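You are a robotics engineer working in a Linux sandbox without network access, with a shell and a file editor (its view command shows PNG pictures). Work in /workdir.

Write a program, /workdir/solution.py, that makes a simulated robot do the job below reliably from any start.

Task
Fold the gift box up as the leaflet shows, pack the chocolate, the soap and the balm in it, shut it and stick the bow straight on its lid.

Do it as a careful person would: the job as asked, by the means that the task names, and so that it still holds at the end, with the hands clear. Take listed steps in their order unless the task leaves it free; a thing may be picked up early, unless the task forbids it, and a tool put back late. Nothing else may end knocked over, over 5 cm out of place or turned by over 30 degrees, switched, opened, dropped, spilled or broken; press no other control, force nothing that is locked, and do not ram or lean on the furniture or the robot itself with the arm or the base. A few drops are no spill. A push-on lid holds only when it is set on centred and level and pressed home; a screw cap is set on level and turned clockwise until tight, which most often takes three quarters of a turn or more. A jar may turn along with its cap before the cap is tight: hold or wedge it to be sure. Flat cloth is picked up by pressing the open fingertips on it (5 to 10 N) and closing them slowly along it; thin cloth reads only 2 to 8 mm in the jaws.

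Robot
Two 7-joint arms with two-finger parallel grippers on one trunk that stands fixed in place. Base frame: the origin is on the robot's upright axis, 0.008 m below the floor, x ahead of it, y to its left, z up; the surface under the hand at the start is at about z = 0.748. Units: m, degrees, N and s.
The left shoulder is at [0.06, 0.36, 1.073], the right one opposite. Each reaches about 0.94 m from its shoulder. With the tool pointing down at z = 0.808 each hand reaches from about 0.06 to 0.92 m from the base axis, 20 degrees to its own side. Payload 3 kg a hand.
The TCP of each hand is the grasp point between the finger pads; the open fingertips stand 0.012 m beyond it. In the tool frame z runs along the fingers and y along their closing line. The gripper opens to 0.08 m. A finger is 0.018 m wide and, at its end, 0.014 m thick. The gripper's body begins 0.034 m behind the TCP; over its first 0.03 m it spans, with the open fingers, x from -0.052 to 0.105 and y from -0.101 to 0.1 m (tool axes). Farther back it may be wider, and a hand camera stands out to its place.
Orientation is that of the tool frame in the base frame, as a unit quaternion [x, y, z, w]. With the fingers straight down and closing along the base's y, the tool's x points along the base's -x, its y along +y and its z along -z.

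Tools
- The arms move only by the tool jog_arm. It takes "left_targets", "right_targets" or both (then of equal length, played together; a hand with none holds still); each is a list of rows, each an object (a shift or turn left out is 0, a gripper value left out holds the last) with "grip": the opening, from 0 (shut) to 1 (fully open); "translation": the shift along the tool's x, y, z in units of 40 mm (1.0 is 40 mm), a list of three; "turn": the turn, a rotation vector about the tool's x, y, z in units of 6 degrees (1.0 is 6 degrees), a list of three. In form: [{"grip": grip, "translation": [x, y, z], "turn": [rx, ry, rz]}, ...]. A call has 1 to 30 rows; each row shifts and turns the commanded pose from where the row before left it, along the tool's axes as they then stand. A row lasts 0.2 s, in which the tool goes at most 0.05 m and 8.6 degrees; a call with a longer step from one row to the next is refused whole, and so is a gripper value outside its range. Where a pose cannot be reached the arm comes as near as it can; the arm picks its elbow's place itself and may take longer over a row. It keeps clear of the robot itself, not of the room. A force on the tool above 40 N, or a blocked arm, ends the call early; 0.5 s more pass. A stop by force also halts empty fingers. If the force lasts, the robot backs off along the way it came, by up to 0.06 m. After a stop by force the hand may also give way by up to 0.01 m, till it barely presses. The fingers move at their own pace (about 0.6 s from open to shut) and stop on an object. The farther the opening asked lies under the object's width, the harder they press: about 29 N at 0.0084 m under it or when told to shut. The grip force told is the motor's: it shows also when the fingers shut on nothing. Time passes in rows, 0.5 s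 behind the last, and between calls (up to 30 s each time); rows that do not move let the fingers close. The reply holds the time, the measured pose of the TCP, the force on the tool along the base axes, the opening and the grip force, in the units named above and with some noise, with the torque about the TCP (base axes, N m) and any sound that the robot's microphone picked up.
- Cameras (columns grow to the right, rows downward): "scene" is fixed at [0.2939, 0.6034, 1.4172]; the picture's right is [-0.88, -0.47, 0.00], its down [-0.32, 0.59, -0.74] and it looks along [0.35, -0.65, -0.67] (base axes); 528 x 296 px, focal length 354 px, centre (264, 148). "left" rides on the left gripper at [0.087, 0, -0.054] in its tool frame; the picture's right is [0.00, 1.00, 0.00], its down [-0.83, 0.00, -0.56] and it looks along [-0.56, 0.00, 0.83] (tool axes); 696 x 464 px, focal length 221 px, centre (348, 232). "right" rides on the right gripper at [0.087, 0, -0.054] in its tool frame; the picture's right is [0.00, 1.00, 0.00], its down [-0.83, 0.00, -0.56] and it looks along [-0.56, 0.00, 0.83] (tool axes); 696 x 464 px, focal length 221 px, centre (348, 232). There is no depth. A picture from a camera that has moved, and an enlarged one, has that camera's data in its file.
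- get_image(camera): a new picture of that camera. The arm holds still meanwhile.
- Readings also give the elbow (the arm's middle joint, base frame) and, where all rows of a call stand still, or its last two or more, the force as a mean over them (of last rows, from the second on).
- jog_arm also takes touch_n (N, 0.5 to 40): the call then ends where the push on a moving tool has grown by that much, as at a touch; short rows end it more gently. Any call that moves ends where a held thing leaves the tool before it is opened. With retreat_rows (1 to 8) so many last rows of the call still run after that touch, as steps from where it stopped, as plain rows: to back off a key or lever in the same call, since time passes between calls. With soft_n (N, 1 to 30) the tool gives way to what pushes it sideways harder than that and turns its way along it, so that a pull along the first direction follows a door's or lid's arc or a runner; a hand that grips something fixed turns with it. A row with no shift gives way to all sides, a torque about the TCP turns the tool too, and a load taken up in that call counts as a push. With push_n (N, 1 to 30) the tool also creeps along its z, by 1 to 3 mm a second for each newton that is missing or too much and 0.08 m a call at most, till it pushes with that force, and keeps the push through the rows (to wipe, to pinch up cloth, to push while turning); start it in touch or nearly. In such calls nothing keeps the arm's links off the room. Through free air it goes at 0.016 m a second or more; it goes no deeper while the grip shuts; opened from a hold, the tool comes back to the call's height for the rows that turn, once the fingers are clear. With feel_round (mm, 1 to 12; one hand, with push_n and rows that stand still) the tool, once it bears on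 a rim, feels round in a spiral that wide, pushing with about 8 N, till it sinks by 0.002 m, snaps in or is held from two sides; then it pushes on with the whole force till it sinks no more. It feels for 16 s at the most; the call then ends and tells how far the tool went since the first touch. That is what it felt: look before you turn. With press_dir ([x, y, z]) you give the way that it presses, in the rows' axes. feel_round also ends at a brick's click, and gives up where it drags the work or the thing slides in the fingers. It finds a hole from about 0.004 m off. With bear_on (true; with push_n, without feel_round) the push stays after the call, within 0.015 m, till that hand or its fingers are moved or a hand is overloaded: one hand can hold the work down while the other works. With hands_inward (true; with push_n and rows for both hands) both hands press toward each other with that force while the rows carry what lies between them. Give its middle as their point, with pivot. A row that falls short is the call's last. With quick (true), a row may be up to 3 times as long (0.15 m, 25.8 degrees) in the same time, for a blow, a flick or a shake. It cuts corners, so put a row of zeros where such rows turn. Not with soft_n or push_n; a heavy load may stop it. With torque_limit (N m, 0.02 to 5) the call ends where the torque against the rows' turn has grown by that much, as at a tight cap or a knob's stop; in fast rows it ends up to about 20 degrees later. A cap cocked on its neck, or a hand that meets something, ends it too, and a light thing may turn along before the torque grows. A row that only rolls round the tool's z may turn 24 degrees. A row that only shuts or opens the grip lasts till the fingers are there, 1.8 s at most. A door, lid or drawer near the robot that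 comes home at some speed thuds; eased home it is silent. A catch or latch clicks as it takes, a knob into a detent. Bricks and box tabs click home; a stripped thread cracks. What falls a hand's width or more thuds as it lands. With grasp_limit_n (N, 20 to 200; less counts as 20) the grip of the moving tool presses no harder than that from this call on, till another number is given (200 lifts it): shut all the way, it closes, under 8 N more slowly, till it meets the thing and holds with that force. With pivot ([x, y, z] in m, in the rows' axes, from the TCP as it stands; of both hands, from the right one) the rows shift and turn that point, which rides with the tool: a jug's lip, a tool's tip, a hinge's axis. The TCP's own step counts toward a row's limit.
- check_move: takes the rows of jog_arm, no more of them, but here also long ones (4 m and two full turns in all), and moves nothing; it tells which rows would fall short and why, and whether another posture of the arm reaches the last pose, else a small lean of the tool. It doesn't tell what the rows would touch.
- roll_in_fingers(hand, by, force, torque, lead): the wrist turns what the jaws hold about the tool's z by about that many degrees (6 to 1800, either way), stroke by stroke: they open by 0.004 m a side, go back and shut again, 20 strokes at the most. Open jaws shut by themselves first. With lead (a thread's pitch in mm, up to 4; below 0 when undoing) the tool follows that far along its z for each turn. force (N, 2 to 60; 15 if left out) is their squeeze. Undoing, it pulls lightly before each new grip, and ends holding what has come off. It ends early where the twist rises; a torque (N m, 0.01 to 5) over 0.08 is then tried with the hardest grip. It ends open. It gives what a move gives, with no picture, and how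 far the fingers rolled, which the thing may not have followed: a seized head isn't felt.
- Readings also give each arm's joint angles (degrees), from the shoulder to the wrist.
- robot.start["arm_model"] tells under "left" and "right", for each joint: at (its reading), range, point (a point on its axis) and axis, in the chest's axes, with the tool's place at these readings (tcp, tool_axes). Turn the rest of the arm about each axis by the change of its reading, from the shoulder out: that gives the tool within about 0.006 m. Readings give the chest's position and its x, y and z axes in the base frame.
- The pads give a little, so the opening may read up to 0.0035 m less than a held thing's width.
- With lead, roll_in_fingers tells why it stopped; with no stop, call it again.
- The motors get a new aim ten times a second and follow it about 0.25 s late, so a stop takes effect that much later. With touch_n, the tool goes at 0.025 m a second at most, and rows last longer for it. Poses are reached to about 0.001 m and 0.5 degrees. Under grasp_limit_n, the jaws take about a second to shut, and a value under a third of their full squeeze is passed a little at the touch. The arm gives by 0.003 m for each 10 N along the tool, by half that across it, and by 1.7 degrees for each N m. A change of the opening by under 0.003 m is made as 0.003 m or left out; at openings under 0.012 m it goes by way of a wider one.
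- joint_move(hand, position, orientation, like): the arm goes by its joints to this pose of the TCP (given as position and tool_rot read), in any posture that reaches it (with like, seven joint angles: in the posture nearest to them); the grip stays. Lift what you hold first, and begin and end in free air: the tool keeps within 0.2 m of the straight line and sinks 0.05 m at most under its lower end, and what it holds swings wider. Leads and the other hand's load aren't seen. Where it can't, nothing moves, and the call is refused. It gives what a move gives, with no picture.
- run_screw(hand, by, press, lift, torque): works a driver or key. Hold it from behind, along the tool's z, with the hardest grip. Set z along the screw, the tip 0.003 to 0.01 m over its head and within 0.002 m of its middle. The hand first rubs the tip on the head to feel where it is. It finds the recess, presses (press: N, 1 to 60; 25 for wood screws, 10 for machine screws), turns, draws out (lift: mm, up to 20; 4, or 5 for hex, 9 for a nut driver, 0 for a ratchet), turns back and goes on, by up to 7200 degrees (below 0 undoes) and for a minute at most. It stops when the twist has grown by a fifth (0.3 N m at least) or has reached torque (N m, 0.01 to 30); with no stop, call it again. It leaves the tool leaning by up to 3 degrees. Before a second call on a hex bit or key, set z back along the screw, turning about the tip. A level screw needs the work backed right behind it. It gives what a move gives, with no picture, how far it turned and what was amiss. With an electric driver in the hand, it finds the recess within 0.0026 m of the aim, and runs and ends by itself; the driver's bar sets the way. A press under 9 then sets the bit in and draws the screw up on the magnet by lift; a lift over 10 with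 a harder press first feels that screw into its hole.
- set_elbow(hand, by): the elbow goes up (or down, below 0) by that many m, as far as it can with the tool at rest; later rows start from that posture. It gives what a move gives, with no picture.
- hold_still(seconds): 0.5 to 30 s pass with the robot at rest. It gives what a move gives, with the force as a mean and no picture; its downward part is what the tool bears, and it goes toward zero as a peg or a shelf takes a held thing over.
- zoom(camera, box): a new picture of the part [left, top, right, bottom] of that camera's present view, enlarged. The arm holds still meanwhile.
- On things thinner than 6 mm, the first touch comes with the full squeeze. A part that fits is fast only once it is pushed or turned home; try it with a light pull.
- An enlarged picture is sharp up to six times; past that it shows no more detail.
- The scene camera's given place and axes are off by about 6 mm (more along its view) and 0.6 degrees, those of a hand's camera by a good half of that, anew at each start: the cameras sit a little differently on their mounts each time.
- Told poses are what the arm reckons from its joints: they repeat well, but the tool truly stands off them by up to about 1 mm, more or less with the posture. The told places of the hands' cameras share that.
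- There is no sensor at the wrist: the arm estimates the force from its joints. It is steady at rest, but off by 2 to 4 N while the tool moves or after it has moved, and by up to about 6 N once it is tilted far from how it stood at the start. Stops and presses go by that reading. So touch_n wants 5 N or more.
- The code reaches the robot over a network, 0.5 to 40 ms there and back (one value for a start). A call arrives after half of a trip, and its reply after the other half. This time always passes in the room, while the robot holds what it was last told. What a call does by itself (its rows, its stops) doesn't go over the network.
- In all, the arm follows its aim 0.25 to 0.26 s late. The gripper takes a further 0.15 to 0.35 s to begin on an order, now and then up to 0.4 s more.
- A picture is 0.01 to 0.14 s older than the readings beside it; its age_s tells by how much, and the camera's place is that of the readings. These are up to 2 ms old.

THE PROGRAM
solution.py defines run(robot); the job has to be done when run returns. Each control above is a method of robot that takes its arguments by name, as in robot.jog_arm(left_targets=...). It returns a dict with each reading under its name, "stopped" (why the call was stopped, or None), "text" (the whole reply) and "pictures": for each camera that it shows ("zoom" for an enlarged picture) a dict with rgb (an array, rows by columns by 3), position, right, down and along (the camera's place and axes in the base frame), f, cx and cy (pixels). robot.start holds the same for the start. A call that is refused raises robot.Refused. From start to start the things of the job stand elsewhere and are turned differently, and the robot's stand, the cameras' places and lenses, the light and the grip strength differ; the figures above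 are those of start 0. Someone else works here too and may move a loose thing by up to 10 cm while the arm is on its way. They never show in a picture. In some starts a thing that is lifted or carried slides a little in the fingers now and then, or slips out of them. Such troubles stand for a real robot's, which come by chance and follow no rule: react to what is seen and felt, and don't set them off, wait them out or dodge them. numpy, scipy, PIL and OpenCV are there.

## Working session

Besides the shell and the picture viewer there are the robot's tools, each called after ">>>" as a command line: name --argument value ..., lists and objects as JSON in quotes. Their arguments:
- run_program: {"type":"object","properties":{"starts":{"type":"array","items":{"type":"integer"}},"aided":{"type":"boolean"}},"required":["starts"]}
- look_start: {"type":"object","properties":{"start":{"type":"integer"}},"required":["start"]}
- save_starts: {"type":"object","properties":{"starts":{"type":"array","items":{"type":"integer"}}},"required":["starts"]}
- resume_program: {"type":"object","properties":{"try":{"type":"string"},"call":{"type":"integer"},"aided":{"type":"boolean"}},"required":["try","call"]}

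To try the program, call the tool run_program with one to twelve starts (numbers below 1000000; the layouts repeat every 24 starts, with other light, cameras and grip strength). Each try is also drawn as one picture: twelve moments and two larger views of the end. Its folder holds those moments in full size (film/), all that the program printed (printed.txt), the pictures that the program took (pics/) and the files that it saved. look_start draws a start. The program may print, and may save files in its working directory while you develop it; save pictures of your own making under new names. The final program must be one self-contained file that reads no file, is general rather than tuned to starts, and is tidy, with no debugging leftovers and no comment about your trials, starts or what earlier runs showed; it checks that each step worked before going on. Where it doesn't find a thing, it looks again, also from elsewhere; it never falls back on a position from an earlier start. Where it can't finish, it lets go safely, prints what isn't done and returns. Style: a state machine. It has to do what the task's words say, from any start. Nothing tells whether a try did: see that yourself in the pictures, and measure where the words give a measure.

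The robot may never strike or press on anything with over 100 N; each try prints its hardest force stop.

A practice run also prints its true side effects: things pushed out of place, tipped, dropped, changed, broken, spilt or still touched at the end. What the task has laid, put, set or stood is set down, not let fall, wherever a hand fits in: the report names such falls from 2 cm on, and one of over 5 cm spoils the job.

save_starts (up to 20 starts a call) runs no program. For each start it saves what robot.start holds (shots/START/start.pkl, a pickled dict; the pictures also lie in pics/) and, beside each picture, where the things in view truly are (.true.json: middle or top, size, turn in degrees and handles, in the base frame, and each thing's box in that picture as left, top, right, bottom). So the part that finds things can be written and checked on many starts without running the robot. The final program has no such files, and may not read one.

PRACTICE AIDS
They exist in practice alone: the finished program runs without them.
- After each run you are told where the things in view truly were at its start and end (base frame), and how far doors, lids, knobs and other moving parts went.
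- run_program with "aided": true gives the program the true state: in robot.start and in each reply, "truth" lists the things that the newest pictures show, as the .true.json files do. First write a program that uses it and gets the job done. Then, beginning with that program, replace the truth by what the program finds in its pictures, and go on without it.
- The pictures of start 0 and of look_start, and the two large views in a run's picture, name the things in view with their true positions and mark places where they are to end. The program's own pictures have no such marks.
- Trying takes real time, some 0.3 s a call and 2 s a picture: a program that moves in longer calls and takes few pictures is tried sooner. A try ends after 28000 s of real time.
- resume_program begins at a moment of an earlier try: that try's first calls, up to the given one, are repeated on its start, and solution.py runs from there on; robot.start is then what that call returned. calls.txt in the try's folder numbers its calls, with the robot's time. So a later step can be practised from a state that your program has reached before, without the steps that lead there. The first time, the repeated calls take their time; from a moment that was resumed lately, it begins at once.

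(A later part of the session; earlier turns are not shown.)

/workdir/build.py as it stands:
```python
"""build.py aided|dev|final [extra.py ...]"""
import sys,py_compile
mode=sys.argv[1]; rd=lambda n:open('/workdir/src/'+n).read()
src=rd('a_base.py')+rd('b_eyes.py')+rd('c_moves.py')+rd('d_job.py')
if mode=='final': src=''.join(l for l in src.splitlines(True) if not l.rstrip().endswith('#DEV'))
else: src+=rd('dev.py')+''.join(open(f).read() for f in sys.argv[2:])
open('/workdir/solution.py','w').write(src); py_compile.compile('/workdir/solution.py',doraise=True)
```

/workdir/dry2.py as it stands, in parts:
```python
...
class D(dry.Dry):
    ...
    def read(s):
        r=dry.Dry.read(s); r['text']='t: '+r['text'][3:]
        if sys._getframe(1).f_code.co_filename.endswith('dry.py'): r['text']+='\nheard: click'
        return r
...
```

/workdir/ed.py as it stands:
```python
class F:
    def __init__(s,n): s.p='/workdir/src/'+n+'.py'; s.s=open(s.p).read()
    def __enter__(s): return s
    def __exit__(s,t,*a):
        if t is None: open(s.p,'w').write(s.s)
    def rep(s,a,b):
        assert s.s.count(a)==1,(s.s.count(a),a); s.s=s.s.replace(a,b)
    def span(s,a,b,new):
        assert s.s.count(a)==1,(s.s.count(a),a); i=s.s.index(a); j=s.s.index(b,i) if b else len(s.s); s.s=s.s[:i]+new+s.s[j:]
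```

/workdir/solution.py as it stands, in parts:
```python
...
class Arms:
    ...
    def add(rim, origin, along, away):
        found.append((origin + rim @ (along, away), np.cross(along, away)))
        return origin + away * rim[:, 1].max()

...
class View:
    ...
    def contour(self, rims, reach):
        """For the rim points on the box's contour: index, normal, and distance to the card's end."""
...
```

View /workdir/start0/pics/000_scene.png

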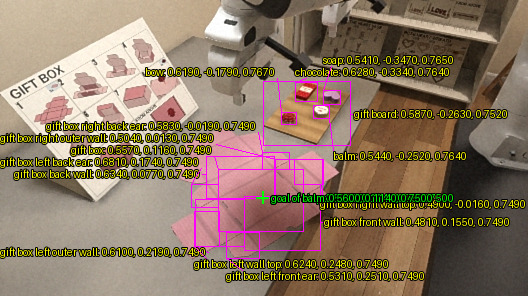

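```bash
cd /workdir
python3 - <<'E'
from ed import F
with F('b_eyes') as f:
    f.rep('''    def contour(self, rims, reach):
        """For the rim points on the box's contour: index, normal, and distance to the card's end."""''','''    def contour(self, rims, reach):
        """For the rim points on the box's contour: index, normal and distance to the card's end."""''')
    f.rep('''                for camera, mount in zip(self.cameras.values(), mounts + change[-12:].reshape(2, 6)):
                    camera.mount = mount''','''                moved = mounts + change[-12:].reshape(2, 6)
                for camera, mount in zip(self.cameras.values(), moved):
                    camera.mount = mount''')
E
python3 build.py final; awk 'length>100 {print FILENAME": "FNR": "length}' solution.py
python3 - <<'E'
import ast,re,collections
s=open('/workdir/solution.py').read()
t=ast.parse(s)
names=set()
for n in ast.walk(t):
    if isinstance(n,(ast.FunctionDef,ast.ClassDef)): names.add(n.name)
    if isinstance(n,ast.Name) and isinstance(n.ctx,ast.Store): names.add(n.id)
    if isinstance(n,ast.Attribute) and isinstance(n.ctx,ast.Store): names.add(n.attr)
    if isinstance(n,ast.alias): names.add((n.asname or n.name))
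    if isinstance(n,ast.arg): names.add(n.arg)
for n in sorted(names):
    if len(re.findall(r'\b'+re.escape(n)+r'\b',s))<2: print('unused',n)
print([w for w in ('truth','DEV','open(','start 0','trial') if w in s])
E
grep -n "DEV" src/*.py | wc -l; grep -n "DEV" src/*.py | cut -c1-170 | head -120
```

```text
unused run
[]
102
src/a_base.py:117:        dev_reading(reading)  #DEV
src/b_eyes.py:245:        dev_picture(self, side, reading)  #DEV
src/b_eyes.py:276:        dev_fit(self, found, folds, share)  #DEV
src/b_eyes.py:285:        dev_fit(self, (self.box, self.folds), {}, share)  #DEV
src/b_eyes.py:342:        self.last = contours, wanted - slopes @ change  #DEV
src/b_eyes.py:386:        dev_gift(self, name, frame, scores(best[None], 4)[0])  #DEV
src/b_eyes.py:438:        dev_yaw(places[np.argmax(total), 2], total.max() / 80)  #DEV
src/d_job.py:63:                log("  refused", posture, detour)  #DEV
src/d_job.py:112:        dev_shape(self, off=1)  #DEV
src/d_job.py:120:        dev_state(self, "turned")  #DEV
src/d_job.py:127:        dev_shape(self, touch="rbe lbe ro lo rt lt ri li")  #DEV
src/d_job.py:132:        dev_state(self, "down")  #DEV
src/d_job.py:133:        dev_shape(self, off=1)  #DEV
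src/d_job.py:135:        felt *= not DRY  #DEV
src/d_job.py:144:        dev_state(self, "slid")  #DEV
src/d_job.py:149:        dev_shape(self, off=0, touch="f")  #DEV
src/d_job.py:156:        dev_state(self, "low", "l")  #DEV
src/d_job.py:171:        dev_shape(self, off=1)  #DEV
src/d_job.py:183:        dev_state(self, "wing", "r")  #DEV
src/d_job.py:188:        dev_state(self, "lid", "")  #DEV
src/d_job.py:194:        dev_state(self, "b141")  #DEV
src/d_job.py:202:        dev_state(self, "b", "")  #DEV
src/d_job.py:208:        dev_shape(self, off=0, b=84, lid=9, f=90, touch="f rw")  #DEV
src/d_job.py:211:        dev_shape(self)  #DEV
src/d_job.py:214:        dev_state(self, "f90", "l")  #DEV
src/d_job.py:216:        dev_shape(self, f=52)  #DEV
src/d_job.py:220:        dev_state(self, "f", "")  #DEV
src/d_job.py:242:        dev_state(self, "pinch", HAND[holder][0])  #DEV
src/d_job.py:244:        dev_shape(self, f=90)  #DEV
src/d_job.py:252:        dev_side(self, "fe")  #DEV
src/d_job.py:254:        dev_side(self, "fe", fe=138)  #DEV
src/d_job.py:259:        dev_state(self, "fe", HAND[side][0])  #DEV
src/d_job.py:260:        dev_side(self, "fe", fe=80)  #DEV
src/d_job.py:264:        dev_side(self, "be", be=138, b=87)  #DEV
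src/d_job.py:275:        dev_state(self, "be", HAND[side][0])  #DEV
src/d_job.py:276:        dev_side(self, "be", be=80)  #DEV
src/d_job.py:278:        dev_state(self, "ears", "")  #DEV
src/d_job.py:284:        dev_shape(self, off=1)  #DEV
src/d_job.py:291:        dev_state(self, "scoop", "")  #DEV
src/d_job.py:292:        dev_side(self, "i t o", o=45, off=0)  #DEV
src/d_job.py:298:        dev_state(self, "raised", "")  #DEV
src/d_job.py:308:        dev_side(self, "w i t o")  #DEV
src/d_job.py:316:            dev_state(self, "back", "")  #DEV
src/d_job.py:325:        dev_side(self, "fe be i t o", o=90, t=45, i=45)  #DEV
src/d_job.py:335:        dev_state(self, "105", HAND[side][0])  #DEV
src/d_job.py:343:                    dev_state(self, "seat", HAND[side][0])  #DEV
src/d_job.py:349:            dev_state(self, "bend", "")  #DEV
src/d_job.py:351:            dev_shape(self, lid=-4)  #DEV
src/d_job.py:353:        dev_state(self, "done", "")  #DEV
src/d_job.py:354:        dev_side(self, "", o=90, t=90, i=90, fe=90, be=90)  #DEV
src/d_job.py:373:        dev_state(self, "shut", HAND[side][0])  #DEV
src/d_job.py:378:        dev_shape(self, off=1)  #DEV
src/d_job.py:383:        dev_shape(self, off=0)  #DEV
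src/d_job.py:391:        dev_shape(self, touch="f tuck")  #DEV
src/d_job.py:402:        dev_state(self, "pinch", "l")  #DEV
src/d_job.py:404:        dev_shape(self, lid=-50, tuck=108)  #DEV
src/d_job.py:409:        dev_state(self, "fold", "l")  #DEV
src/d_job.py:411:        dev_shape(self, lid=-30, tuck=61)  #DEV
src/d_job.py:417:        dev_state(self, "off", "")  #DEV
src/d_job.py:474:        dev_shape(self)  #DEV
src/d_job.py:476:        dev_state(self, "pushed", HAND[side][0])  #DEV
src/d_job.py:490:        log("  covered", self.covered)  #DEV
src/d_job.py:542:        dev_state(self, name, "r")  #DEV
src/d_job.py:569:        dev_look(self, RIGHT)  #DEV
src/d_job.py:571:        dev_state(self, "down", "r")  #DEV
src/d_job.py:577:        dev_thing(self, name)  #DEV
src/d_job.py:584:        dev_shape(self, touch="lw rw lid")  #DEV
src/d_job.py:595:        dev_state(self, "pinch")  #DEV
src/d_job.py:597:        dev_shape(self, lid=-37)  #DEV
src/d_job.py:600:            dev_shape(self, **{HAND[side][0] + "w": 100})  #DEV
src/d_job.py:604:            dev_state(self, "fold", HAND[side][0])  #DEV
src/d_job.py:606:            dev_shape(self, **{HAND[side][0] + "w": 50})  #DEV
src/d_job.py:608:        dev_shape(self, lid=-19)  #DEV
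src/d_job.py:613:        dev_state(self, "off", "")  #DEV
src/d_job.py:619:        dev_shape(self, touch="lw rw lid tuck", lw=52, rw=52)  #DEV
src/d_job.py:627:        dev_shape(self, lw=104, rw=104)  #DEV
src/d_job.py:630:        dev_state(self, "in")  #DEV
src/d_job.py:631:        dev_look(self, LEFT, RIGHT)  #DEV
src/d_job.py:632:        dev_shape(self, off=1)  #DEV
src/d_job.py:635:            dev_state(self, "roll")  #DEV
src/d_job.py:636:            dev_look(self, LEFT, RIGHT)  #DEV
src/d_job.py:637:        dev_shape(self, off=0, lid=53, lw=88, rw=88)  #DEV
src/d_job.py:640:        dev_shape(self, lid=75)  #DEV
src/d_job.py:643:        dev_state(self, "down")  #DEV
src/d_job.py:644:        dev_shape(self, off=1)  #DEV
src/d_job.py:647:        dev_state(self, "off", "")  #DEV
src/d_job.py:648:        dev_shape(self, off=0, lid=50)  #DEV
src/d_job.py:653:        dev_shape(self, touch="b tuck lid")  #DEV
src/d_job.py:668:            dev_shape(self, lid=stage[0] - 87, tuck=stage[1])  #DEV
src/d_job.py:670:        dev_state(self, "cup", "r")  #DEV
src/d_job.py:673:            dev_shape(self, lid=angle - 87, tuck=90)  #DEV
src/d_job.py:675:            dev_state(self, f"p{angle}", "r")  #DEV
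src/d_job.py:683:        dev_state(self, "off", "")  #DEV
src/d_job.py:721:        dev_state(self, "touch", "r")  #DEV
src/d_job.py:725:        dev_thing(self, "bow")  #DEV
src/d_job.py:736:        dev_state(self, "press", "r")  #DEV
src/d_job.py:737:        push += 20 * DRY  #DEV
src/d_job.py:786:    state = dev_begin(job, state)  #DEV
src/d_job.py:788:        dev_enter(job, state)  #DEV
src/d_job.py:794:            log("SETBACK", setback)  #DEV
src/d_job.py:795:            dev_setback(job)  #DEV
src/d_job.py:804:    dev_end(job)  #DEV
```

>>> run_program --starts '[100,101,102,103,104,105,106,107,108,109,110,111]'

```text
start 100: the program ran to its end; ended at 550 s after 323 calls; force stops 0; side effects: none; picture: runs/071_start100/film.png
truly, at the start (base frame, m): gift box middle [0.582, 0.233, 0.751], turned -92.0 degrees; chocolate middle [0.572, -0.167, 0.766], turned -105.0 degrees; gift box inside top [0.586, 0.233, 0.752], turned -92.0 degrees; soap middle [0.579, -0.08, 0.767], turned -105.0 degrees; balm middle [0.671, -0.104, 0.766], turned -105.0 degrees; bow middle [0.725, -0.194, 0.769], turned -105.0 degrees; gift box front wall middle [0.497, 0.237, 0.751], turned to 0.0 degrees (shut 90.0, open 0.0); gift box left outer wall middle [0.587, 0.349, 0.751], turned to -0.0 degrees (shut 90.0, open 0.0); gift box left front ear middle [0.502, 0.345, 0.751], turned to -0.0 degrees (shut 90.0, open 0.0); gift box back wall middle [0.668, 0.23, 0.751], turned to -0.0 degrees (shut 90.0, open 0.0); gift box left wall top middle [0.588, 0.381, 0.751], turned to 0.0 degrees (shut 90.0, open 0.0); gift box left back ear middle [0.671, 0.338, 0.751], turned to 0.0 degrees (shut 90.0, open 0.0); gift board middle [0.651, -0.143, 0.754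], turned -105.0 degrees; gift box left inner wall middle [0.589, 0.413, 0.751], turned to 0.0 degrees (shut 90.0, open 0.0); gift box right outer wall middle [0.578, 0.117, 0.751], turned to -0.0 degrees (shut 90.0, open 0.0); gift box right front ear middle [0.494, 0.128, 0.751], turned to -0.0 degrees (shut 90.0, open 0.0)
truly, at the end (base frame, m): bow middle [0.557, 0.139, 0.821], turned -85.0 degrees; gift board middle [0.651, -0.143, 0.754], turned -105.0 degrees; gift box left wall top middle [0.548, 0.242, 0.811], turned to 89.5 degrees (shut 90.0, open 0.0); gift box right wall top middle [0.564, 0.075, 0.811], turned to 91.2 degrees (shut 90.0, open 0.0); gift box left outer wall middle [0.548, 0.245, 0.781], turned to 89.6 degrees (shut 90.0, open 0.0); gift box left lid wing middle [0.549, 0.237, 0.786], turned to 88.1 degrees (shut 90.0, open 0.0); gift box right outer wall middle [0.564, 0.073, 0.781], turned to 89.6 degrees (shut 90.0, open 0.0); gift box left inner wall middle [0.549, 0.24, 0.781], turned to 90.7 degrees (shut 90.0, open 0.0); gift box right lid wing middle [0.563, 0.081, 0.786], turned to 88.4 degrees (shut 90.0, open 0.0); gift box right inner wall middle [0.564, 0.078, 0.781], turned to 88.7 degrees (shut 90.0, open 0.0); gift box lid middle [0.556, 0.159, 0.809], turned to 91.4 degrees (shut 90.0, open 0.0); gift box front wall middle [0.5, 0.154, 0.781], turned to 89.4 degrees (shut 90.0, open 0.0); gift box back wall middle [0.611, 0.164, 0.781], turned to 90.8 degrees (shut 90.0, open 0.0)
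truly, parts that move: gift box front wall turns from 90 (shut) to 0 (open) degrees: 0 at the start, -4.3 to 90.2 on the way, 89.4 at the end; gift box left outer wall turns from 90 (shut) to 0 (open) degrees: -0 at the start, -1.8 to 90.4 on the way, 89.6 at the end; gift box left front ear turns from 90 (shut) to 0 (open) degrees: -0 at the start, -0 to 137.7 on the way, 89.5 at the end; gift box back wall turns from 90 (shut) to 0 (open) degrees: -0 at the start, -0.8 to 142.5 on the way, 90.8 at the end; gift box left wall top turns from 90 (shut) to 0 (open) degrees: 0 at the start, 0 to 103.7 on the way, 89.5 at the end; gift box left back ear turns from 90 (shut) to 0 (open) degrees: 0 at the start, -1.1 to 148.9 on the way, 89.5 at the end; gift box left inner wall turns from 90 (shut) to 0 (open) degrees: 0 at the start, 0 to 101.9 on the way, 90.7 at the end; gift box right outer wall turns from 90 (shut) to 0 (open) degrees: -0 at the start, -2.6 to 90.4 on the way, 89.6 at the end
pick_gift: the fingers met something beside the chocolate

start 101: the program ran to its end; ended at 550 s after 313 calls; force stops 1, the hardest at 40 N; side effects: none; picture: runs/071_start101/film.png
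truly, at the start (base frame, m): gift box middle [0.632, 0.195, 0.745], turned -72.0 degrees; chocolate middle [0.581, -0.19, 0.76], turned -80.0 degrees; gift box inside top [0.636, 0.196, 0.746], turned -72.0 degrees; soap middle [0.551, -0.108, 0.761], turned -80.0 degrees; balm middle [0.645, -0.092, 0.76], turned -80.0 degrees; bow middle [0.731, -0.152, 0.763], turned -80.0 degrees; gift box left outer wall middle [0.596, 0.305, 0.745], turned to -0.0 degrees (shut 90.0, open 0.0); gift box left wall top middle [0.586, 0.336, 0.745], turned to 0.0 degrees (shut 90.0, open 0.0); gift box left front ear middle [0.518, 0.272, 0.745], turned to -0.0 degrees (shut 90.0, open 0.0); gift box left inner wall middle [0.576, 0.366, 0.745], turned to 0.0 degrees (shut 90.0, open 0.0); gift box left back ear middle [0.679, 0.324, 0.745], turned to 0.0 degrees (shut 90.0, open 0.0); gift board middle [0.642, -0.136, 0.748], turned -80.0 degrees; gift box front wall middle [0.551, 0.168, 0.745], turned to 0.0 degrees (shut 90.0, open 0.0); gift box back wall middle [0.714, 0.222, 0.745], turned to -0.0 degrees (shut 90.0, open 0.0); gift box left lid wing middle [0.765, 0.344, 0.745], turned to 0.0 degrees (shut 90.0, open 0.0); gift box lid middle [0.794, 0.248, 0.745], turned to -0.0 degrees (shut 90.0, open 0.0)
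truly, at the end (base frame, m): bow middle [0.563, 0.11, 0.815], turned -82.0 degrees; gift board middle [0.642, -0.137, 0.748], turned -81.0 degrees; gift box left wall top middle [0.546, 0.214, 0.805], turned to 91.6 degrees (shut 90.0, open 0.0); gift box right wall top middle [0.571, 0.048, 0.805], turned to 89.9 degrees (shut 90.0, open 0.0); gift box left outer wall middle [0.545, 0.216, 0.775], turned to 89.6 degrees (shut 90.0, open 0.0); gift box right outer wall middle [0.572, 0.046, 0.775], turned to 89.6 degrees (shut 90.0, open 0.0); gift box left lid wing middle [0.546, 0.208, 0.78], turned to 88.1 degrees (shut 90.0, open 0.0); gift box left inner wall middle [0.546, 0.211, 0.775], turned to 88.6 degrees (shut 90.0, open 0.0); gift box right lid wing middle [0.57, 0.054, 0.78], turned to 88.4 degrees (shut 90.0, open 0.0); gift box right inner wall middle [0.571, 0.051, 0.776], turned to 90.0 degrees (shut 90.0, open 0.0); gift box lid middle [0.559, 0.131, 0.803], turned to 91.5 degrees (shut 90.0, open 0.0); gift box front wall middle [0.503, 0.122, 0.775], turned to 89.4 degrees (shut 90.0, open 0.0); gift box tuck flap middle [0.505, 0.123, 0.774], turned to 88.0 degrees (shut 90.0, open 0.0); gift box back wall middle [0.613, 0.14, 0.775], turned to 90.7 degrees (shut 90.0, open 0.0)
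truly, parts that move: gift box left outer wall turns from 90 (shut) to 0 (open) degrees: -0 at the start, -1.1 to 90.4 on the way, 89.6 at the end; gift box left wall top turns from 90 (shut) to 0 (open) degrees: 0 at the start, 0 to 103.3 on the way, 91.6 at the end; gift box left front ear turns from 90 (shut) to 0 (open) degrees: -0 at the start, -0 to 137.3 on the way, 89.5 at the end; gift box left inner wall turns from 90 (shut) to 0 (open) degrees: 0 at the start, 0 to 106.3 on the way, 88.6 at the end; gift box left back ear turns from 90 (shut) to 0 (open) degrees: 0 at the start, -1.1 to 144.7 on the way, 89.5 at the end; gift box front wall turns from 90 (shut) to 0 (open) degrees: 0 at the start, -4.1 to 90.1 on the way, 89.4 at the end; gift box back wall turns from 90 (shut) to 0 (open) degrees: -0 at the start, -0.7 to 140.8 on the way, 90.7 at the end; gift box left lid wing turns from 90 (shut) to 0 (open) degrees: 0 at the start, 0 to 108.9 on the way, 88.1 at the end

start 102: the program ran to its end; ended at 542 s after 323 calls; force stops 0; side effects: none; picture: runs/071_start102/film.png
truly, at the start (base frame, m): gift box middle [0.598, 0.089, 0.748], turned -93.0 degrees; chocolate middle [0.616, -0.305, 0.763], turned -97.0 degrees; gift box inside top [0.602, 0.088, 0.749], turned -93.0 degrees; soap middle [0.611, -0.218, 0.764], turned -97.0 degrees; balm middle [0.705, -0.229, 0.764], turned -97.0 degrees; bow middle [0.772, -0.31, 0.767], turned -97.0 degrees; gift box front wall middle [0.512, 0.092, 0.748], turned to 0.0 degrees (shut 90.0, open 0.0); gift box left front ear middle [0.518, 0.2, 0.748], turned to -0.0 degrees (shut 90.0, open 0.0); gift box left outer wall middle [0.603, 0.204, 0.748], turned to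 -0.0 degrees (shut 90.0, open 0.0); gift box left wall top middle [0.604, 0.237, 0.748], turned to 0.0 degrees (shut 90.0, open 0.0); gift box left inner wall middle [0.606, 0.269, 0.748], turned to 0.0 degrees (shut 90.0, open 0.0); gift box back wall middle [0.684, 0.085, 0.748], turned to -0.0 degrees (shut 90.0, open 0.0); gift box left back ear middle [0.687, 0.193, 0.748], turned to 0.0 degrees (shut 90.0, open 0.0); gift box right front ear middle [0.509, -0.016, 0.748], turned to -0.0 degrees (shut 90.0, open 0.0); gift box right outer wall middle [0.593, -0.027, 0.748], turned to -0.0 degrees (shut 90.0, open 0.0); gift box right wall top middle [0.591, -0.06, 0.748], turned to 0.0 degrees (shut 90.0, open 0.0)
truly, at the end (base frame, m): bow middle [0.558, 0.013, 0.818], turned -86.0 degrees; gift box left wall top middle [0.549, 0.116, 0.808], turned to 91.3 degrees (shut 90.0, open 0.0); gift box right wall top middle [0.563, -0.051, 0.808], turned to 89.9 degrees (shut 90.0, open 0.0); gift board middle [0.69, -0.271, 0.751], turned -97.0 degrees; gift box left outer wall middle [0.548, 0.119, 0.778], turned to 89.6 degrees (shut 90.0, open 0.0); gift box right outer wall middle [0.563, -0.053, 0.778], turned to 89.6 degrees (shut 90.0, open 0.0); gift box left lid wing middle [0.549, 0.111, 0.784], turned to 88.1 degrees (shut 90.0, open 0.0); gift box right lid wing middle [0.562, -0.045, 0.784], turned to 88.4 degrees (shut 90.0, open 0.0); gift box left inner wall middle [0.549, 0.114, 0.779], turned to 88.9 degrees (shut 90.0, open 0.0); gift box right inner wall middle [0.563, -0.048, 0.779], turned to 90.0 degrees (shut 90.0, open 0.0); gift box lid middle [0.556, 0.033, 0.806], turned to 91.5 degrees (shut 90.0, open 0.0); gift box front wall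 middle [0.5, 0.028, 0.778], turned to 89.4 degrees (shut 90.0, open 0.0); gift box tuck flap middle [0.502, 0.028, 0.777], turned to 88.0 degrees (shut 90.0, open 0.0); gift box back wall middle [0.611, 0.038, 0.778], turned to 90.7 degrees (shut 90.0, open 0.0)
truly, parts that move: gift box front wall turns from 90 (shut) to 0 (open) degrees: 0 at the start, -3.7 to 90.4 on the way, 89.4 at the end; gift box left front ear turns from 90 (shut) to 0 (open) degrees: -0 at the start, -0 to 137.8 on the way, 89.5 at the end; gift box left outer wall turns from 90 (shut) to 0 (open) degrees: -0 at the start, -1.6 to 90.4 on the way, 89.6 at the end; gift box left wall top turns from 90 (shut) to 0 (open) degrees: 0 at the start, 0 to 103.8 on the way, 91.3 at the end; gift box left inner wall turns from 90 (shut) to 0 (open) degrees: 0 at the start, 0 to 101.1 on the way, 88.9 at the end; gift box back wall turns from 90 (shut) to 0 (open) degrees: -0 at the start, -1.1 to 142 on the way, 90.7 at the end; gift box left back ear turns from 90 (shut) to 0 (open) degrees: 0 at the start, -1.1 to 149 on the way, 89.5 at the end; gift box right front ear turns from 90 (shut) to 0 (open) degrees: -0 at the start, -0 to 137.6 on the way, 89.5 at the end
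pack_gift: the balm is not in the hand

start 103: the program ran to its end; ended at 546 s after 313 calls; force stops 0; side effects: none; picture: runs/071_start103/film.png
truly, at the start (base frame, m): gift box middle [0.611, 0.29, 0.737], turned -119.0 degrees; chocolate middle [0.579, -0.146, 0.752], turned -94.0 degrees; gift box inside top [0.615, 0.288, 0.738], turned -119.0 degrees; soap middle [0.57, -0.059, 0.753], turned -94.0 degrees; balm middle [0.665, -0.065, 0.753], turned -94.0 degrees; bow middle [0.735, -0.143, 0.755], turned -94.0 degrees; gift box right front ear middle [0.485, 0.237, 0.737], turned to -0.0 degrees (shut 90.0, open 0.0); gift box right outer wall middle [0.554, 0.189, 0.737], turned to -0.0 degrees (shut 90.0, open 0.0); gift box right wall top middle [0.538, 0.161, 0.737], turned to 0.0 degrees (shut 90.0, open 0.0); gift box right inner wall middle [0.523, 0.133, 0.737], turned to 0.0 degrees (shut 90.0, open 0.0); gift box front wall middle [0.537, 0.332, 0.737], turned to 0.0 degrees (shut 90.0, open 0.0); gift box right back ear middle [0.631, 0.154, 0.737], turned to 0.0 degrees (shut 90.0, open 0.0); gift box back wall middle [0.686, 0.247, 0.737], turned to -0.0 degrees (shut 90.0, open 0.0); gift board middle [0.652, -0.107, 0.74], turned -94.0 degrees; gift box left front ear middle [0.591, 0.425, 0.737], turned to -0.0 degrees (shut 90.0, open 0.0); gift box right lid wing middle [0.712, 0.118, 0.737], turned to 0.0 degrees (shut 90.0, open 0.0)
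truly, at the end (base frame, m): bow middle [0.566, 0.134, 0.807], turned -83.0 degrees; gift board middle [0.652, -0.107, 0.74], turned -94.0 degrees; gift box right wall top middle [0.574, 0.07, 0.797], turned to 89.7 degrees (shut 90.0, open 0.0); gift box left wall top middle [0.554, 0.237, 0.797], turned to 91.1 degrees (shut 90.0, open 0.0); gift box left outer wall middle [0.553, 0.239, 0.767], turned to 89.6 degrees (shut 90.0, open 0.0); gift box right outer wall middle [0.575, 0.068, 0.767], turned to 89.6 degrees (shut 90.0, open 0.0); gift box left lid wing middle [0.554, 0.231, 0.773], turned to 88.1 degrees (shut 90.0, open 0.0); gift box right lid wing middle [0.573, 0.076, 0.773], turned to 88.4 degrees (shut 90.0, open 0.0); gift box left inner wall middle [0.554, 0.234, 0.768], turned to 89.1 degrees (shut 90.0, open 0.0); gift box right inner wall middle [0.574, 0.073, 0.768], turned to 90.2 degrees (shut 90.0, open 0.0); gift box lid middle [0.564, 0.154, 0.795], turned to 91.4 degrees (shut 90.0, open 0.0); gift box front wall middle [0.508, 0.147, 0.767], turned to 89.3 degrees (shut 90.0, open 0.0); gift box back wall middle [0.619, 0.16, 0.767], turned to 90.7 degrees (shut 90.0, open 0.0)
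truly, parts that move: gift box right front ear turns from 90 (shut) to 0 (open) degrees: -0 at the start, -0 to 137.7 on the way, 89.5 at the end; gift box right outer wall turns from 90 (shut) to 0 (open) degrees: -0 at the start, -1.9 to 90.4 on the way, 89.6 at the end; gift box right wall top turns from 90 (shut) to 0 (open) degrees: 0 at the start, -0.1 to 102.3 on the way, 89.7 at the end; gift box right inner wall turns from 90 (shut) to 0 (open) degrees: 0 at the start, 0 to 107.9 on the way, 90.2 at the end; gift box front wall turns from 90 (shut) to 0 (open) degrees: 0 at the start, -4.1 to 90.1 on the way, 89.3 at the end; gift box right back ear turns from 90 (shut) to 0 (open) degrees: 0 at the start, -4.5 to 147.3 on the way, 89.5 at the end; gift box back wall turns from 90 (shut) to 0 (open) degrees: -0 at the start, -0.7 to 141.4 on the way, 90.7 at the end; gift box left front ear turns from 90 (shut) to 0 (open) degrees: -0 at the start, -0 to 137.7 on the way, 89.5 at the end

start 104: the program ran to its end; ended at 528 s after 300 calls; force stops 0; side effects: none; picture: runs/071_start104/film.png
truly, at the start (base frame, m): gift box middle [0.588, 0.176, 0.735], turned -76.0 degrees; chocolate middle [0.544, -0.227, 0.75], turned -113.0 degrees; gift box inside top [0.592, 0.177, 0.736], turned -76.0 degrees; soap middle [0.564, -0.142, 0.751], turned -113.0 degrees; balm middle [0.652, -0.179, 0.751], turned -113.0 degrees; bow middle [0.692, -0.276, 0.754], turned -113.0 degrees; gift box front wall middle [0.505, 0.155, 0.735], turned to 0.0 degrees (shut 90.0, open 0.0); gift board middle [0.626, -0.215, 0.738], turned -113.0 degrees; gift box left front ear middle [0.48, 0.261, 0.735], turned to -0.0 degrees (shut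 90.0, open 0.0); gift box right front ear middle [0.532, 0.051, 0.735], turned to -0.0 degrees (shut 90.0, open 0.0); gift box left outer wall middle [0.56, 0.289, 0.735], turned to -0.0 degrees (shut 90.0, open 0.0); gift box right outer wall middle [0.616, 0.063, 0.735], turned to -0.0 degrees (shut 90.0, open 0.0); gift box left wall top middle [0.553, 0.32, 0.735], turned to 0.0 degrees (shut 90.0, open 0.0); gift box right wall top middle [0.623, 0.032, 0.735], turned to 0.0 degrees (shut 90.0, open 0.0); gift box back wall middle [0.672, 0.196, 0.735], turned to -0.0 degrees (shut 90.0, open 0.0); gift box left inner wall middle [0.545, 0.351, 0.735], turned to 0.0 degrees (shut 90.0, open 0.0)
truly, at the end (base frame, m): bow middle [0.557, 0.072, 0.806], turned -84.0 degrees; gift board middle [0.625, -0.215, 0.738], turned -113.0 degrees; gift box left wall top middle [0.548, 0.175, 0.795], turned to 90.5 degrees (shut 90.0, open 0.0); gift box right wall top middle [0.563, 0.008, 0.795], turned to 90.3 degrees (shut 90.0, open 0.0); gift box left outer wall middle [0.548, 0.177, 0.766], turned to 89.6 degrees (shut 90.0, open 0.0); gift box left lid wing middle [0.548, 0.17, 0.771], turned to 88.1 degrees (shut 90.0, open 0.0); gift box right outer wall middle [0.563, 0.006, 0.766], turned to 89.6 degrees (shut 90.0, open 0.0); gift box left inner wall middle [0.548, 0.173, 0.766], turned to 89.7 degrees (shut 90.0, open 0.0); gift box right lid wing middle [0.562, 0.014, 0.771], turned to 88.4 degrees (shut 90.0, open 0.0); gift box right inner wall middle [0.563, 0.011, 0.766], turned to 89.6 degrees (shut 90.0, open 0.0); gift box lid middle [0.556, 0.092, 0.793], turned to 91.5 degrees (shut 90.0, open 0.0); gift box front wall middle [0.499, 0.087,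 0.765], turned to 89.4 degrees (shut 90.0, open 0.0); gift box tuck flap middle [0.502, 0.087, 0.764], turned to 88.0 degrees (shut 90.0, open 0.0); gift box back wall middle [0.611, 0.097, 0.765], turned to 90.7 degrees (shut 90.0, open 0.0)
truly, parts that move: gift box front wall turns from 90 (shut) to 0 (open) degrees: 0 at the start, -4.6 to 90.1 on the way, 89.4 at the end; gift box left front ear turns from 90 (shut) to 0 (open) degrees: -0 at the start, -0 to 137.7 on the way, 89.5 at the end; gift box right front ear turns from 90 (shut) to 0 (open) degrees: -0 at the start, -0 to 137.7 on the way, 89.5 at the end; gift box left outer wall turns from 90 (shut) to 0 (open) degrees: -0 at the start, -1.6 to 90.4 on the way, 89.6 at the end; gift box right outer wall turns from 90 (shut) to 0 (open) degrees: -0 at the start, -1.9 to 90.4 on the way, 89.6 at the end; gift box left wall top turns from 90 (shut) to 0 (open) degrees: 0 at the start, 0 to 103.4 on the way, 90.5 at the end; gift box right wall top turns from 90 (shut) to 0 (open) degrees: 0 at the start, 0 to 102.1 on the way, 90.3 at the end; gift box back wall turns from 90 (shut) to 0 (open) degrees: -0 at the start, -0.9 to 141.3 on the way, 90.7 at the end

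start 105: the program ran to its end; ended at 555 s after 325 calls; force stops 0; side effects: none; picture: runs/071_start105/film.png
truly, at the start (base frame, m): gift box middle [0.591, 0.204, 0.75], turned -109.0 degrees; chocolate middle [0.548, -0.192, 0.765], turned -92.0 degrees; gift box inside top [0.594, 0.203, 0.751], turned -109.0 degrees; soap middle [0.536, -0.105, 0.766], turned -92.0 degrees; balm middle [0.631, -0.109, 0.765], turned -92.0 degrees; bow middle [0.703, -0.185, 0.768], turned -92.0 degrees; gift board middle [0.619, -0.152, 0.753], turned -92.0 degrees; gift box left outer wall middle [0.628, 0.314, 0.75], turned to -0.0 degrees (shut 90.0, open 0.0); gift box left wall top middle [0.638, 0.345, 0.75], turned to 0.0 degrees (shut 90.0, open 0.0); gift box left inner wall middle [0.648, 0.375, 0.75], turned to 0.0 degrees (shut 90.0, open 0.0); gift box left front ear middle [0.545, 0.334, 0.75], turned to -0.0 degrees (shut 90.0, open 0.0); gift box left back ear middle [0.705, 0.28, 0.75], turned to 0.0 degrees (shut 90.0, open 0.0); gift box front wall middle [0.51, 0.232, 0.75], turned to 0.0 degrees (shut 90.0, open 0.0); gift box back wall middle [0.672, 0.177, 0.75], turned to -0.0 degrees (shut 90.0, open 0.0); gift box left lid wing middle [0.786, 0.244, 0.75], turned to 0.0 degrees (shut 90.0, open 0.0); gift box lid middle [0.753, 0.15, 0.75], turned to -0.0 degrees (shut 90.0, open 0.0)
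truly, at the end (base frame, m): bow middle [0.564, 0.069, 0.82], turned -84.0 degrees; gift board middle [0.619, -0.152, 0.753], turned -93.0 degrees; gift box left wall top middle [0.552, 0.174, 0.81], turned to 91.5 degrees (shut 90.0, open 0.0); gift box right wall top middle [0.572, 0.007, 0.81], turned to 91.0 degrees (shut 90.0, open 0.0); gift box left outer wall middle [0.552, 0.176, 0.78], turned to 89.6 degrees (shut 90.0, open 0.0); gift box right outer wall middle [0.572, 0.005, 0.78], turned to 89.6 degrees (shut 90.0, open 0.0); gift box left lid wing middle [0.553, 0.168, 0.785], turned to 88.1 degrees (shut 90.0, open 0.0); gift box left inner wall middle [0.553, 0.171, 0.78], turned to 88.6 degrees (shut 90.0, open 0.0); gift box right lid wing middle [0.571, 0.013, 0.785], turned to 88.4 degrees (shut 90.0, open 0.0); gift box right inner wall middle [0.572, 0.01, 0.78], turned to 88.9 degrees (shut 90.0, open 0.0); gift box lid middle [0.563, 0.09, 0.808], turned to 91.5 degrees (shut 90.0, open 0.0); gift box front wall middle [0.506, 0.084, 0.78], turned to 89.4 degrees (shut 90.0, open 0.0); gift box tuck flap middle [0.508, 0.084, 0.779], turned to 88.0 degrees (shut 90.0, open 0.0); gift box back wall middle [0.617, 0.097, 0.78], turned to 90.7 degrees (shut 90.0, open 0.0)
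truly, parts that move: gift box left outer wall turns from 90 (shut) to 0 (open) degrees: -0 at the start, -1.1 to 90.4 on the way, 89.6 at the end; gift box left wall top turns from 90 (shut) to 0 (open) degrees: 0 at the start, 0 to 103.5 on the way, 91.5 at the end; gift box left inner wall turns from 90 (shut) to 0 (open) degrees: 0 at the start, 0 to 103 on the way, 88.6 at the end; gift box left front ear turns from 90 (shut) to 0 (open) degrees: -0 at the start, -0 to 137.5 on the way, 89.5 at the end; gift box left back ear turns from 90 (shut) to 0 (open) degrees: 0 at the start, -1.2 to 149.2 on the way, 89.5 at the end; gift box front wall turns from 90 (shut) to 0 (open) degrees: 0 at the start, -4.1 to 90.4 on the way, 89.4 at the end; gift box back wall turns from 90 (shut) to 0 (open) degrees: -0 at the start, -0.7 to 141.1 on the way, 90.7 at the end; gift box left lid wing turns from 90 (shut) to 0 (open) degrees: 0 at the start, 0 to 116.3 on the way, 88.1 at the end
pick_gift: the chocolate is not in the hand

start 106: the program ran to its end; ended at 577 s after 348 calls; force stops 1, the hardest at 40 N; side effects: none; picture: runs/071_start106/film.png
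truly, at the start (base frame, m): gift box middle [0.603, 0.24, 0.731], turned -92.0 degrees; chocolate middle [0.561, -0.175, 0.746], turned -83.0 degrees; gift box inside top [0.607, 0.24, 0.732], turned -92.0 degrees; soap middle [0.536, -0.091, 0.747], turned -83.0 degrees; balm middle [0.63, -0.079, 0.747], turned -83.0 degrees; bow middle [0.714, -0.142, 0.75], turned -83.0 degrees; gift box left front ear middle [0.522, 0.351, 0.731], turned to -0.0 degrees (shut 90.0, open 0.0); gift box left outer wall middle [0.607, 0.356, 0.731], turned to -0.0 degrees (shut 90.0, open 0.0); gift box front wall middle [0.517, 0.243, 0.731], turned to 0.0 degrees (shut 90.0, open 0.0); gift box left wall top middle [0.608, 0.389, 0.731], turned to 0.0 degrees (shut 90.0, open 0.0); gift box left inner wall middle [0.609, 0.42, 0.731], turned to 0.0 degrees (shut 90.0, open 0.0); gift box left back ear middle [0.691, 0.345, 0.731], turned to 0.0 degrees (shut 90.0, open 0.0); gift box back wall middle [0.689, 0.237, 0.731], turned to -0.0 degrees (shut 90.0, open 0.0); gift board middle [0.626, -0.123, 0.734], turned -83.0 degrees; gift box right front ear middle [0.514, 0.135, 0.731], turned to -0.0 degrees (shut 90.0, open 0.0); gift box right outer wall middle [0.598, 0.124, 0.731], turned to -0.0 degrees (shut 90.0, open 0.0)
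truly, at the end (base frame, m): bow middle [0.564, 0.114, 0.802], turned -83.0 degrees; gift board middle [0.625, -0.123, 0.734], turned -83.0 degrees; gift box left wall top middle [0.549, 0.216, 0.791], turned to 89.9 degrees (shut 90.0, open 0.0); gift box right wall top middle [0.571, 0.05, 0.791], turned to 89.6 degrees (shut 90.0, open 0.0); gift box left outer wall middle [0.549, 0.218, 0.761], turned to 89.6 degrees (shut 90.0, open 0.0); gift box right outer wall middle [0.571, 0.048, 0.761], turned to 89.6 degrees (shut 90.0, open 0.0); gift box left lid wing middle [0.549, 0.211, 0.767], turned to 88.1 degrees (shut 90.0, open 0.0); gift box left inner wall middle [0.549, 0.214, 0.762], turned to 90.3 degrees (shut 90.0, open 0.0); gift box right lid wing middle [0.57, 0.056, 0.767], turned to 88.4 degrees (shut 90.0, open 0.0); gift box right inner wall middle [0.571, 0.053, 0.762], turned to 90.3 degrees (shut 90.0, open 0.0); gift box lid middle [0.56, 0.133, 0.789], turned to 91.5 degrees (shut 90.0, open 0.0); gift box front wall middle [0.504, 0.126, 0.761], turned to 89.3 degrees (shut 90.0, open 0.0); gift box back wall middle [0.615, 0.14, 0.761], turned to 90.7 degrees (shut 90.0, open 0.0)
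truly, parts that move: gift box left front ear turns from 90 (shut) to 0 (open) degrees: -0 at the start, -0 to 137.7 on the way, 89.5 at the end; gift box left outer wall turns from 90 (shut) to 0 (open) degrees: -0 at the start, -1.4 to 90.4 on the way, 89.6 at the end; gift box front wall turns from 90 (shut) to 0 (open) degrees: 0 at the start, -3.9 to 90.2 on the way, 89.3 at the end; gift box left wall top turns from 90 (shut) to 0 (open) degrees: 0 at the start, 0 to 103.3 on the way, 89.9 at the end; gift box left inner wall turns from 90 (shut) to 0 (open) degrees: 0 at the start, 0 to 101.2 on the way, 90.3 at the end; gift box left back ear turns from 90 (shut) to 0 (open) degrees: 0 at the start, -1.1 to 145.6 on the way, 89.5 at the end; gift box back wall turns from 90 (shut) to 0 (open) degrees: -0 at the start, -1.2 to 141.1 on the way, 90.7 at the end; gift box right front ear turns from 90 (shut) to 0 (open) degrees: -0 at the start, -0 to 135.5 on the way, 89.5 at the end
pick_gift: the soap is not in the hand
pack_gift: the soap is not in the hand

start 107: the program ran to its end; ended at 538 s after 312 calls; force stops 0; side effects: none; picture: runs/071_start107/film.png
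truly, at the start (base frame, m): gift box middle [0.657, 0.202, 0.733], turned -84.0 degrees; chocolate middle [0.65, -0.276, 0.748], turned -81.0 degrees; gift box inside top [0.661, 0.202, 0.734], turned -84.0 degrees; soap middle [0.621, -0.194, 0.749], turned -81.0 degrees; balm middle [0.715, -0.178, 0.748], turned -81.0 degrees; bow middle [0.801, -0.238, 0.751], turned -81.0 degrees; gift box front wall middle [0.572, 0.193, 0.733], turned to 0.0 degrees (shut 90.0, open 0.0); gift box right front ear middle [0.584, 0.086, 0.733], turned to -0.0 degrees (shut 90.0, open 0.0); gift box right outer wall middle [0.669, 0.086, 0.733], turned to -0.0 degrees (shut 90.0, open 0.0); gift box back wall middle [0.742, 0.211, 0.733], turned to -0.0 degrees (shut 90.0, open 0.0); gift box right wall top middle [0.672, 0.054, 0.733], turned to 0.0 degrees (shut 90.0, open 0.0); gift box left front ear middle [0.562, 0.301, 0.733], turned to -0.0 degrees (shut 90.0, open 0.0); gift box left outer wall middle [0.645, 0.317, 0.733], turned to -0.0 degrees (shut 90.0, open 0.0); gift box right back ear middle [0.752, 0.103, 0.733], turned to 0.0 degrees (shut 90.0, open 0.0); gift box right inner wall middle [0.675, 0.023, 0.733], turned to 0.0 degrees (shut 90.0, open 0.0); gift box left wall top middle [0.641, 0.349, 0.733], turned to 0.0 degrees (shut 90.0, open 0.0)
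truly, at the end (base frame, m): bow middle [0.582, 0.05, 0.803], turned -91.0 degrees; gift box left wall top middle [0.582, 0.154, 0.793], turned to 90.8 degrees (shut 90.0, open 0.0); gift box right wall top middle [0.581, -0.014, 0.793], turned to 89.3 degrees (shut 90.0, open 0.0); gift board middle [0.712, -0.223, 0.736], turned -81.0 degrees; gift box left outer wall middle [0.582, 0.156, 0.763], turned to 89.6 degrees (shut 90.0, open 0.0); gift box right outer wall middle [0.581, -0.016, 0.763], turned to 89.6 degrees (shut 90.0, open 0.0); gift box left lid wing middle [0.582, 0.148, 0.768], turned to 88.1 degrees (shut 90.0, open 0.0); gift box left inner wall middle [0.582, 0.151, 0.763], turned to 89.3 degrees (shut 90.0, open 0.0); gift box right lid wing middle [0.58, -0.008, 0.768], turned to 88.4 degrees (shut 90.0, open 0.0); gift box right inner wall middle [0.581, -0.011, 0.764], turned to 90.6 degrees (shut 90.0, open 0.0); gift box lid middle [0.582, 0.07, 0.791], turned to 91.5 degrees (shut 90.0, open 0.0); gift box front wall middle [0.525, 0.071, 0.763], turned to 89.3 degrees (shut 90.0, open 0.0); gift box tuck flap middle [0.527, 0.071, 0.762], turned to 88.0 degrees (shut 90.0, open 0.0); gift box back wall middle [0.637, 0.07, 0.763], turned to 90.7 degrees (shut 90.0, open 0.0)
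truly, parts that move: gift box front wall turns from 90 (shut) to 0 (open) degrees: 0 at the start, -3.8 to 90.1 on the way, 89.3 at the end; gift box right front ear turns from 90 (shut) to 0 (open) degrees: -0 at the start, -0 to 137.8 on the way, 89.5 at the end; gift box right outer wall turns from 90 (shut) to 0 (open) degrees: -0 at the start, -1.4 to 90.4 on the way, 89.6 at the end; gift box back wall turns from 90 (shut) to 0 (open) degrees: -0 at the start, -1.2 to 140.7 on the way, 90.7 at the end; gift box right wall top turns from 90 (shut) to 0 (open) degrees: 0 at the start, 0 to 102.5 on the way, 89.3 at the end; gift box left front ear turns from 90 (shut) to 0 (open) degrees: -0 at the start, -0 to 137.3 on the way, 89.5 at the end; gift box left outer wall turns from 90 (shut) to 0 (open) degrees: -0 at the start, -1.1 to 90.4 on the way, 89.6 at the end; gift box right back ear turns from 90 (shut) to 0 (open) degrees: 0 at the start, -3.7 to 148.6 on the way, 89.5 at the end

start 108: the program ran to its end; ended at 531 s after 306 calls; force stops 0; side effects: none; picture: runs/071_start108/film.png
truly, at the start (base frame, m): gift box middle [0.595, 0.128, 0.747], turned -102.0 degrees; chocolate middle [0.609, -0.241, 0.762], turned -87.0 degrees; gift box inside top [0.599, 0.127, 0.748], turned -102.0 degrees; soap middle [0.589, -0.156, 0.763], turned -87.0 degrees; balm middle [0.684, -0.15, 0.762], turned -87.0 degrees; bow middle [0.763, -0.218, 0.765], turned -87.0 degrees; gift board middle [0.676, -0.193, 0.75], turned -87.0 degrees; gift box front wall middle [0.511, 0.146, 0.747], turned to 0.0 degrees (shut 90.0, open 0.0); gift box left outer wall middle [0.619, 0.242, 0.747], turned to -0.0 degrees (shut 90.0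, open 0.0); gift box left front ear middle [0.534, 0.251, 0.747], turned to -0.0 degrees (shut 90.0, open 0.0); gift box left wall top middle [0.625, 0.273, 0.747], turned to 0.0 degrees (shut 90.0, open 0.0); gift box back wall middle [0.679, 0.11, 0.747], turned to -0.0 degrees (shut 90.0, open 0.0); gift box left back ear middle [0.7, 0.216, 0.747], turned to 0.0 degrees (shut 90.0, open 0.0); gift box left inner wall middle [0.632, 0.304, 0.747], turned to 0.0 degrees (shut 90.0, open 0.0); gift box right front ear middle [0.49, 0.04, 0.747], turned to -0.0 degrees (shut 90.0, open 0.0); gift box right outer wall middle [0.571, 0.015, 0.747], turned to -0.0 degrees (shut 90.0, open 0.0)
truly, at the end (base frame, m): bow middle [0.567, 0.035, 0.817], turned -85.0 degrees; gift board middle [0.676, -0.194, 0.75], turned -87.0 degrees; gift box left wall top middle [0.555, 0.139, 0.807], turned to 90.1 degrees (shut 90.0, open 0.0); gift box right wall top middle [0.573, -0.028, 0.807], turned to 91.1 degrees (shut 90.0, open 0.0); gift box left outer wall middle [0.555, 0.141, 0.777], turned to 89.6 degrees (shut 90.0, open 0.0); gift box left lid wing middle [0.556, 0.133, 0.782], turned to 88.1 degrees (shut 90.0, open 0.0); gift box right outer wall middle [0.573, -0.03, 0.777], turned to 89.6 degrees (shut 90.0, open 0.0); gift box left inner wall middle [0.556, 0.136, 0.777], turned to 90.1 degrees (shut 90.0, open 0.0); gift box right lid wing middle [0.572, -0.022, 0.782], turned to 88.3 degrees (shut 90.0, open 0.0); gift box right inner wall middle [0.573, -0.025, 0.777], turned to 88.8 degrees (shut 90.0, open 0.0); gift box lid middle [0.565, 0.055, 0.805], turned to 91.5 degrees (shut 90.0, open 0.0); gift box front wall middle [0.508, 0.049, 0.776],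 turned to 89.4 degrees (shut 90.0, open 0.0); gift box tuck flap middle [0.51, 0.05, 0.776], turned to 88.0 degrees (shut 90.0, open 0.0); gift box back wall middle [0.62, 0.061, 0.777], turned to 90.7 degrees (shut 90.0, open 0.0)
truly, parts that move: gift box front wall turns from 90 (shut) to 0 (open) degrees: 0 at the start, -4.3 to 90.5 on the way, 89.4 at the end; gift box left outer wall turns from 90 (shut) to 0 (open) degrees: -0 at the start, -1.7 to 90.4 on the way, 89.6 at the end; gift box left front ear turns from 90 (shut) to 0 (open) degrees: -0 at the start, -0 to 137.5 on the way, 89.5 at the end; gift box left wall top turns from 90 (shut) to 0 (open) degrees: 0 at the start, 0 to 103.5 on the way, 90.1 at the end; gift box back wall turns from 90 (shut) to 0 (open) degrees: -0 at the start, -0.8 to 143.2 on the way, 90.7 at the end; gift box left back ear turns from 90 (shut) to 0 (open) degrees: 0 at the start, -1.1 to 149.5 on the way, 89.5 at the end; gift box left inner wall turns from 90 (shut) to 0 (open) degrees: 0 at the start, 0 to 102.4 on the way, 90.1 at the end; gift box right front ear turns from 90 (shut) to 0 (open) degrees: -0 at the start, -0 to 137.8 on the way, 89.5 at the end

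start 109: the program ran to its end; ended at 574 s after 332 calls; force stops 2, the hardest at 46 N; side effects: none; picture: runs/071_start109/film.png
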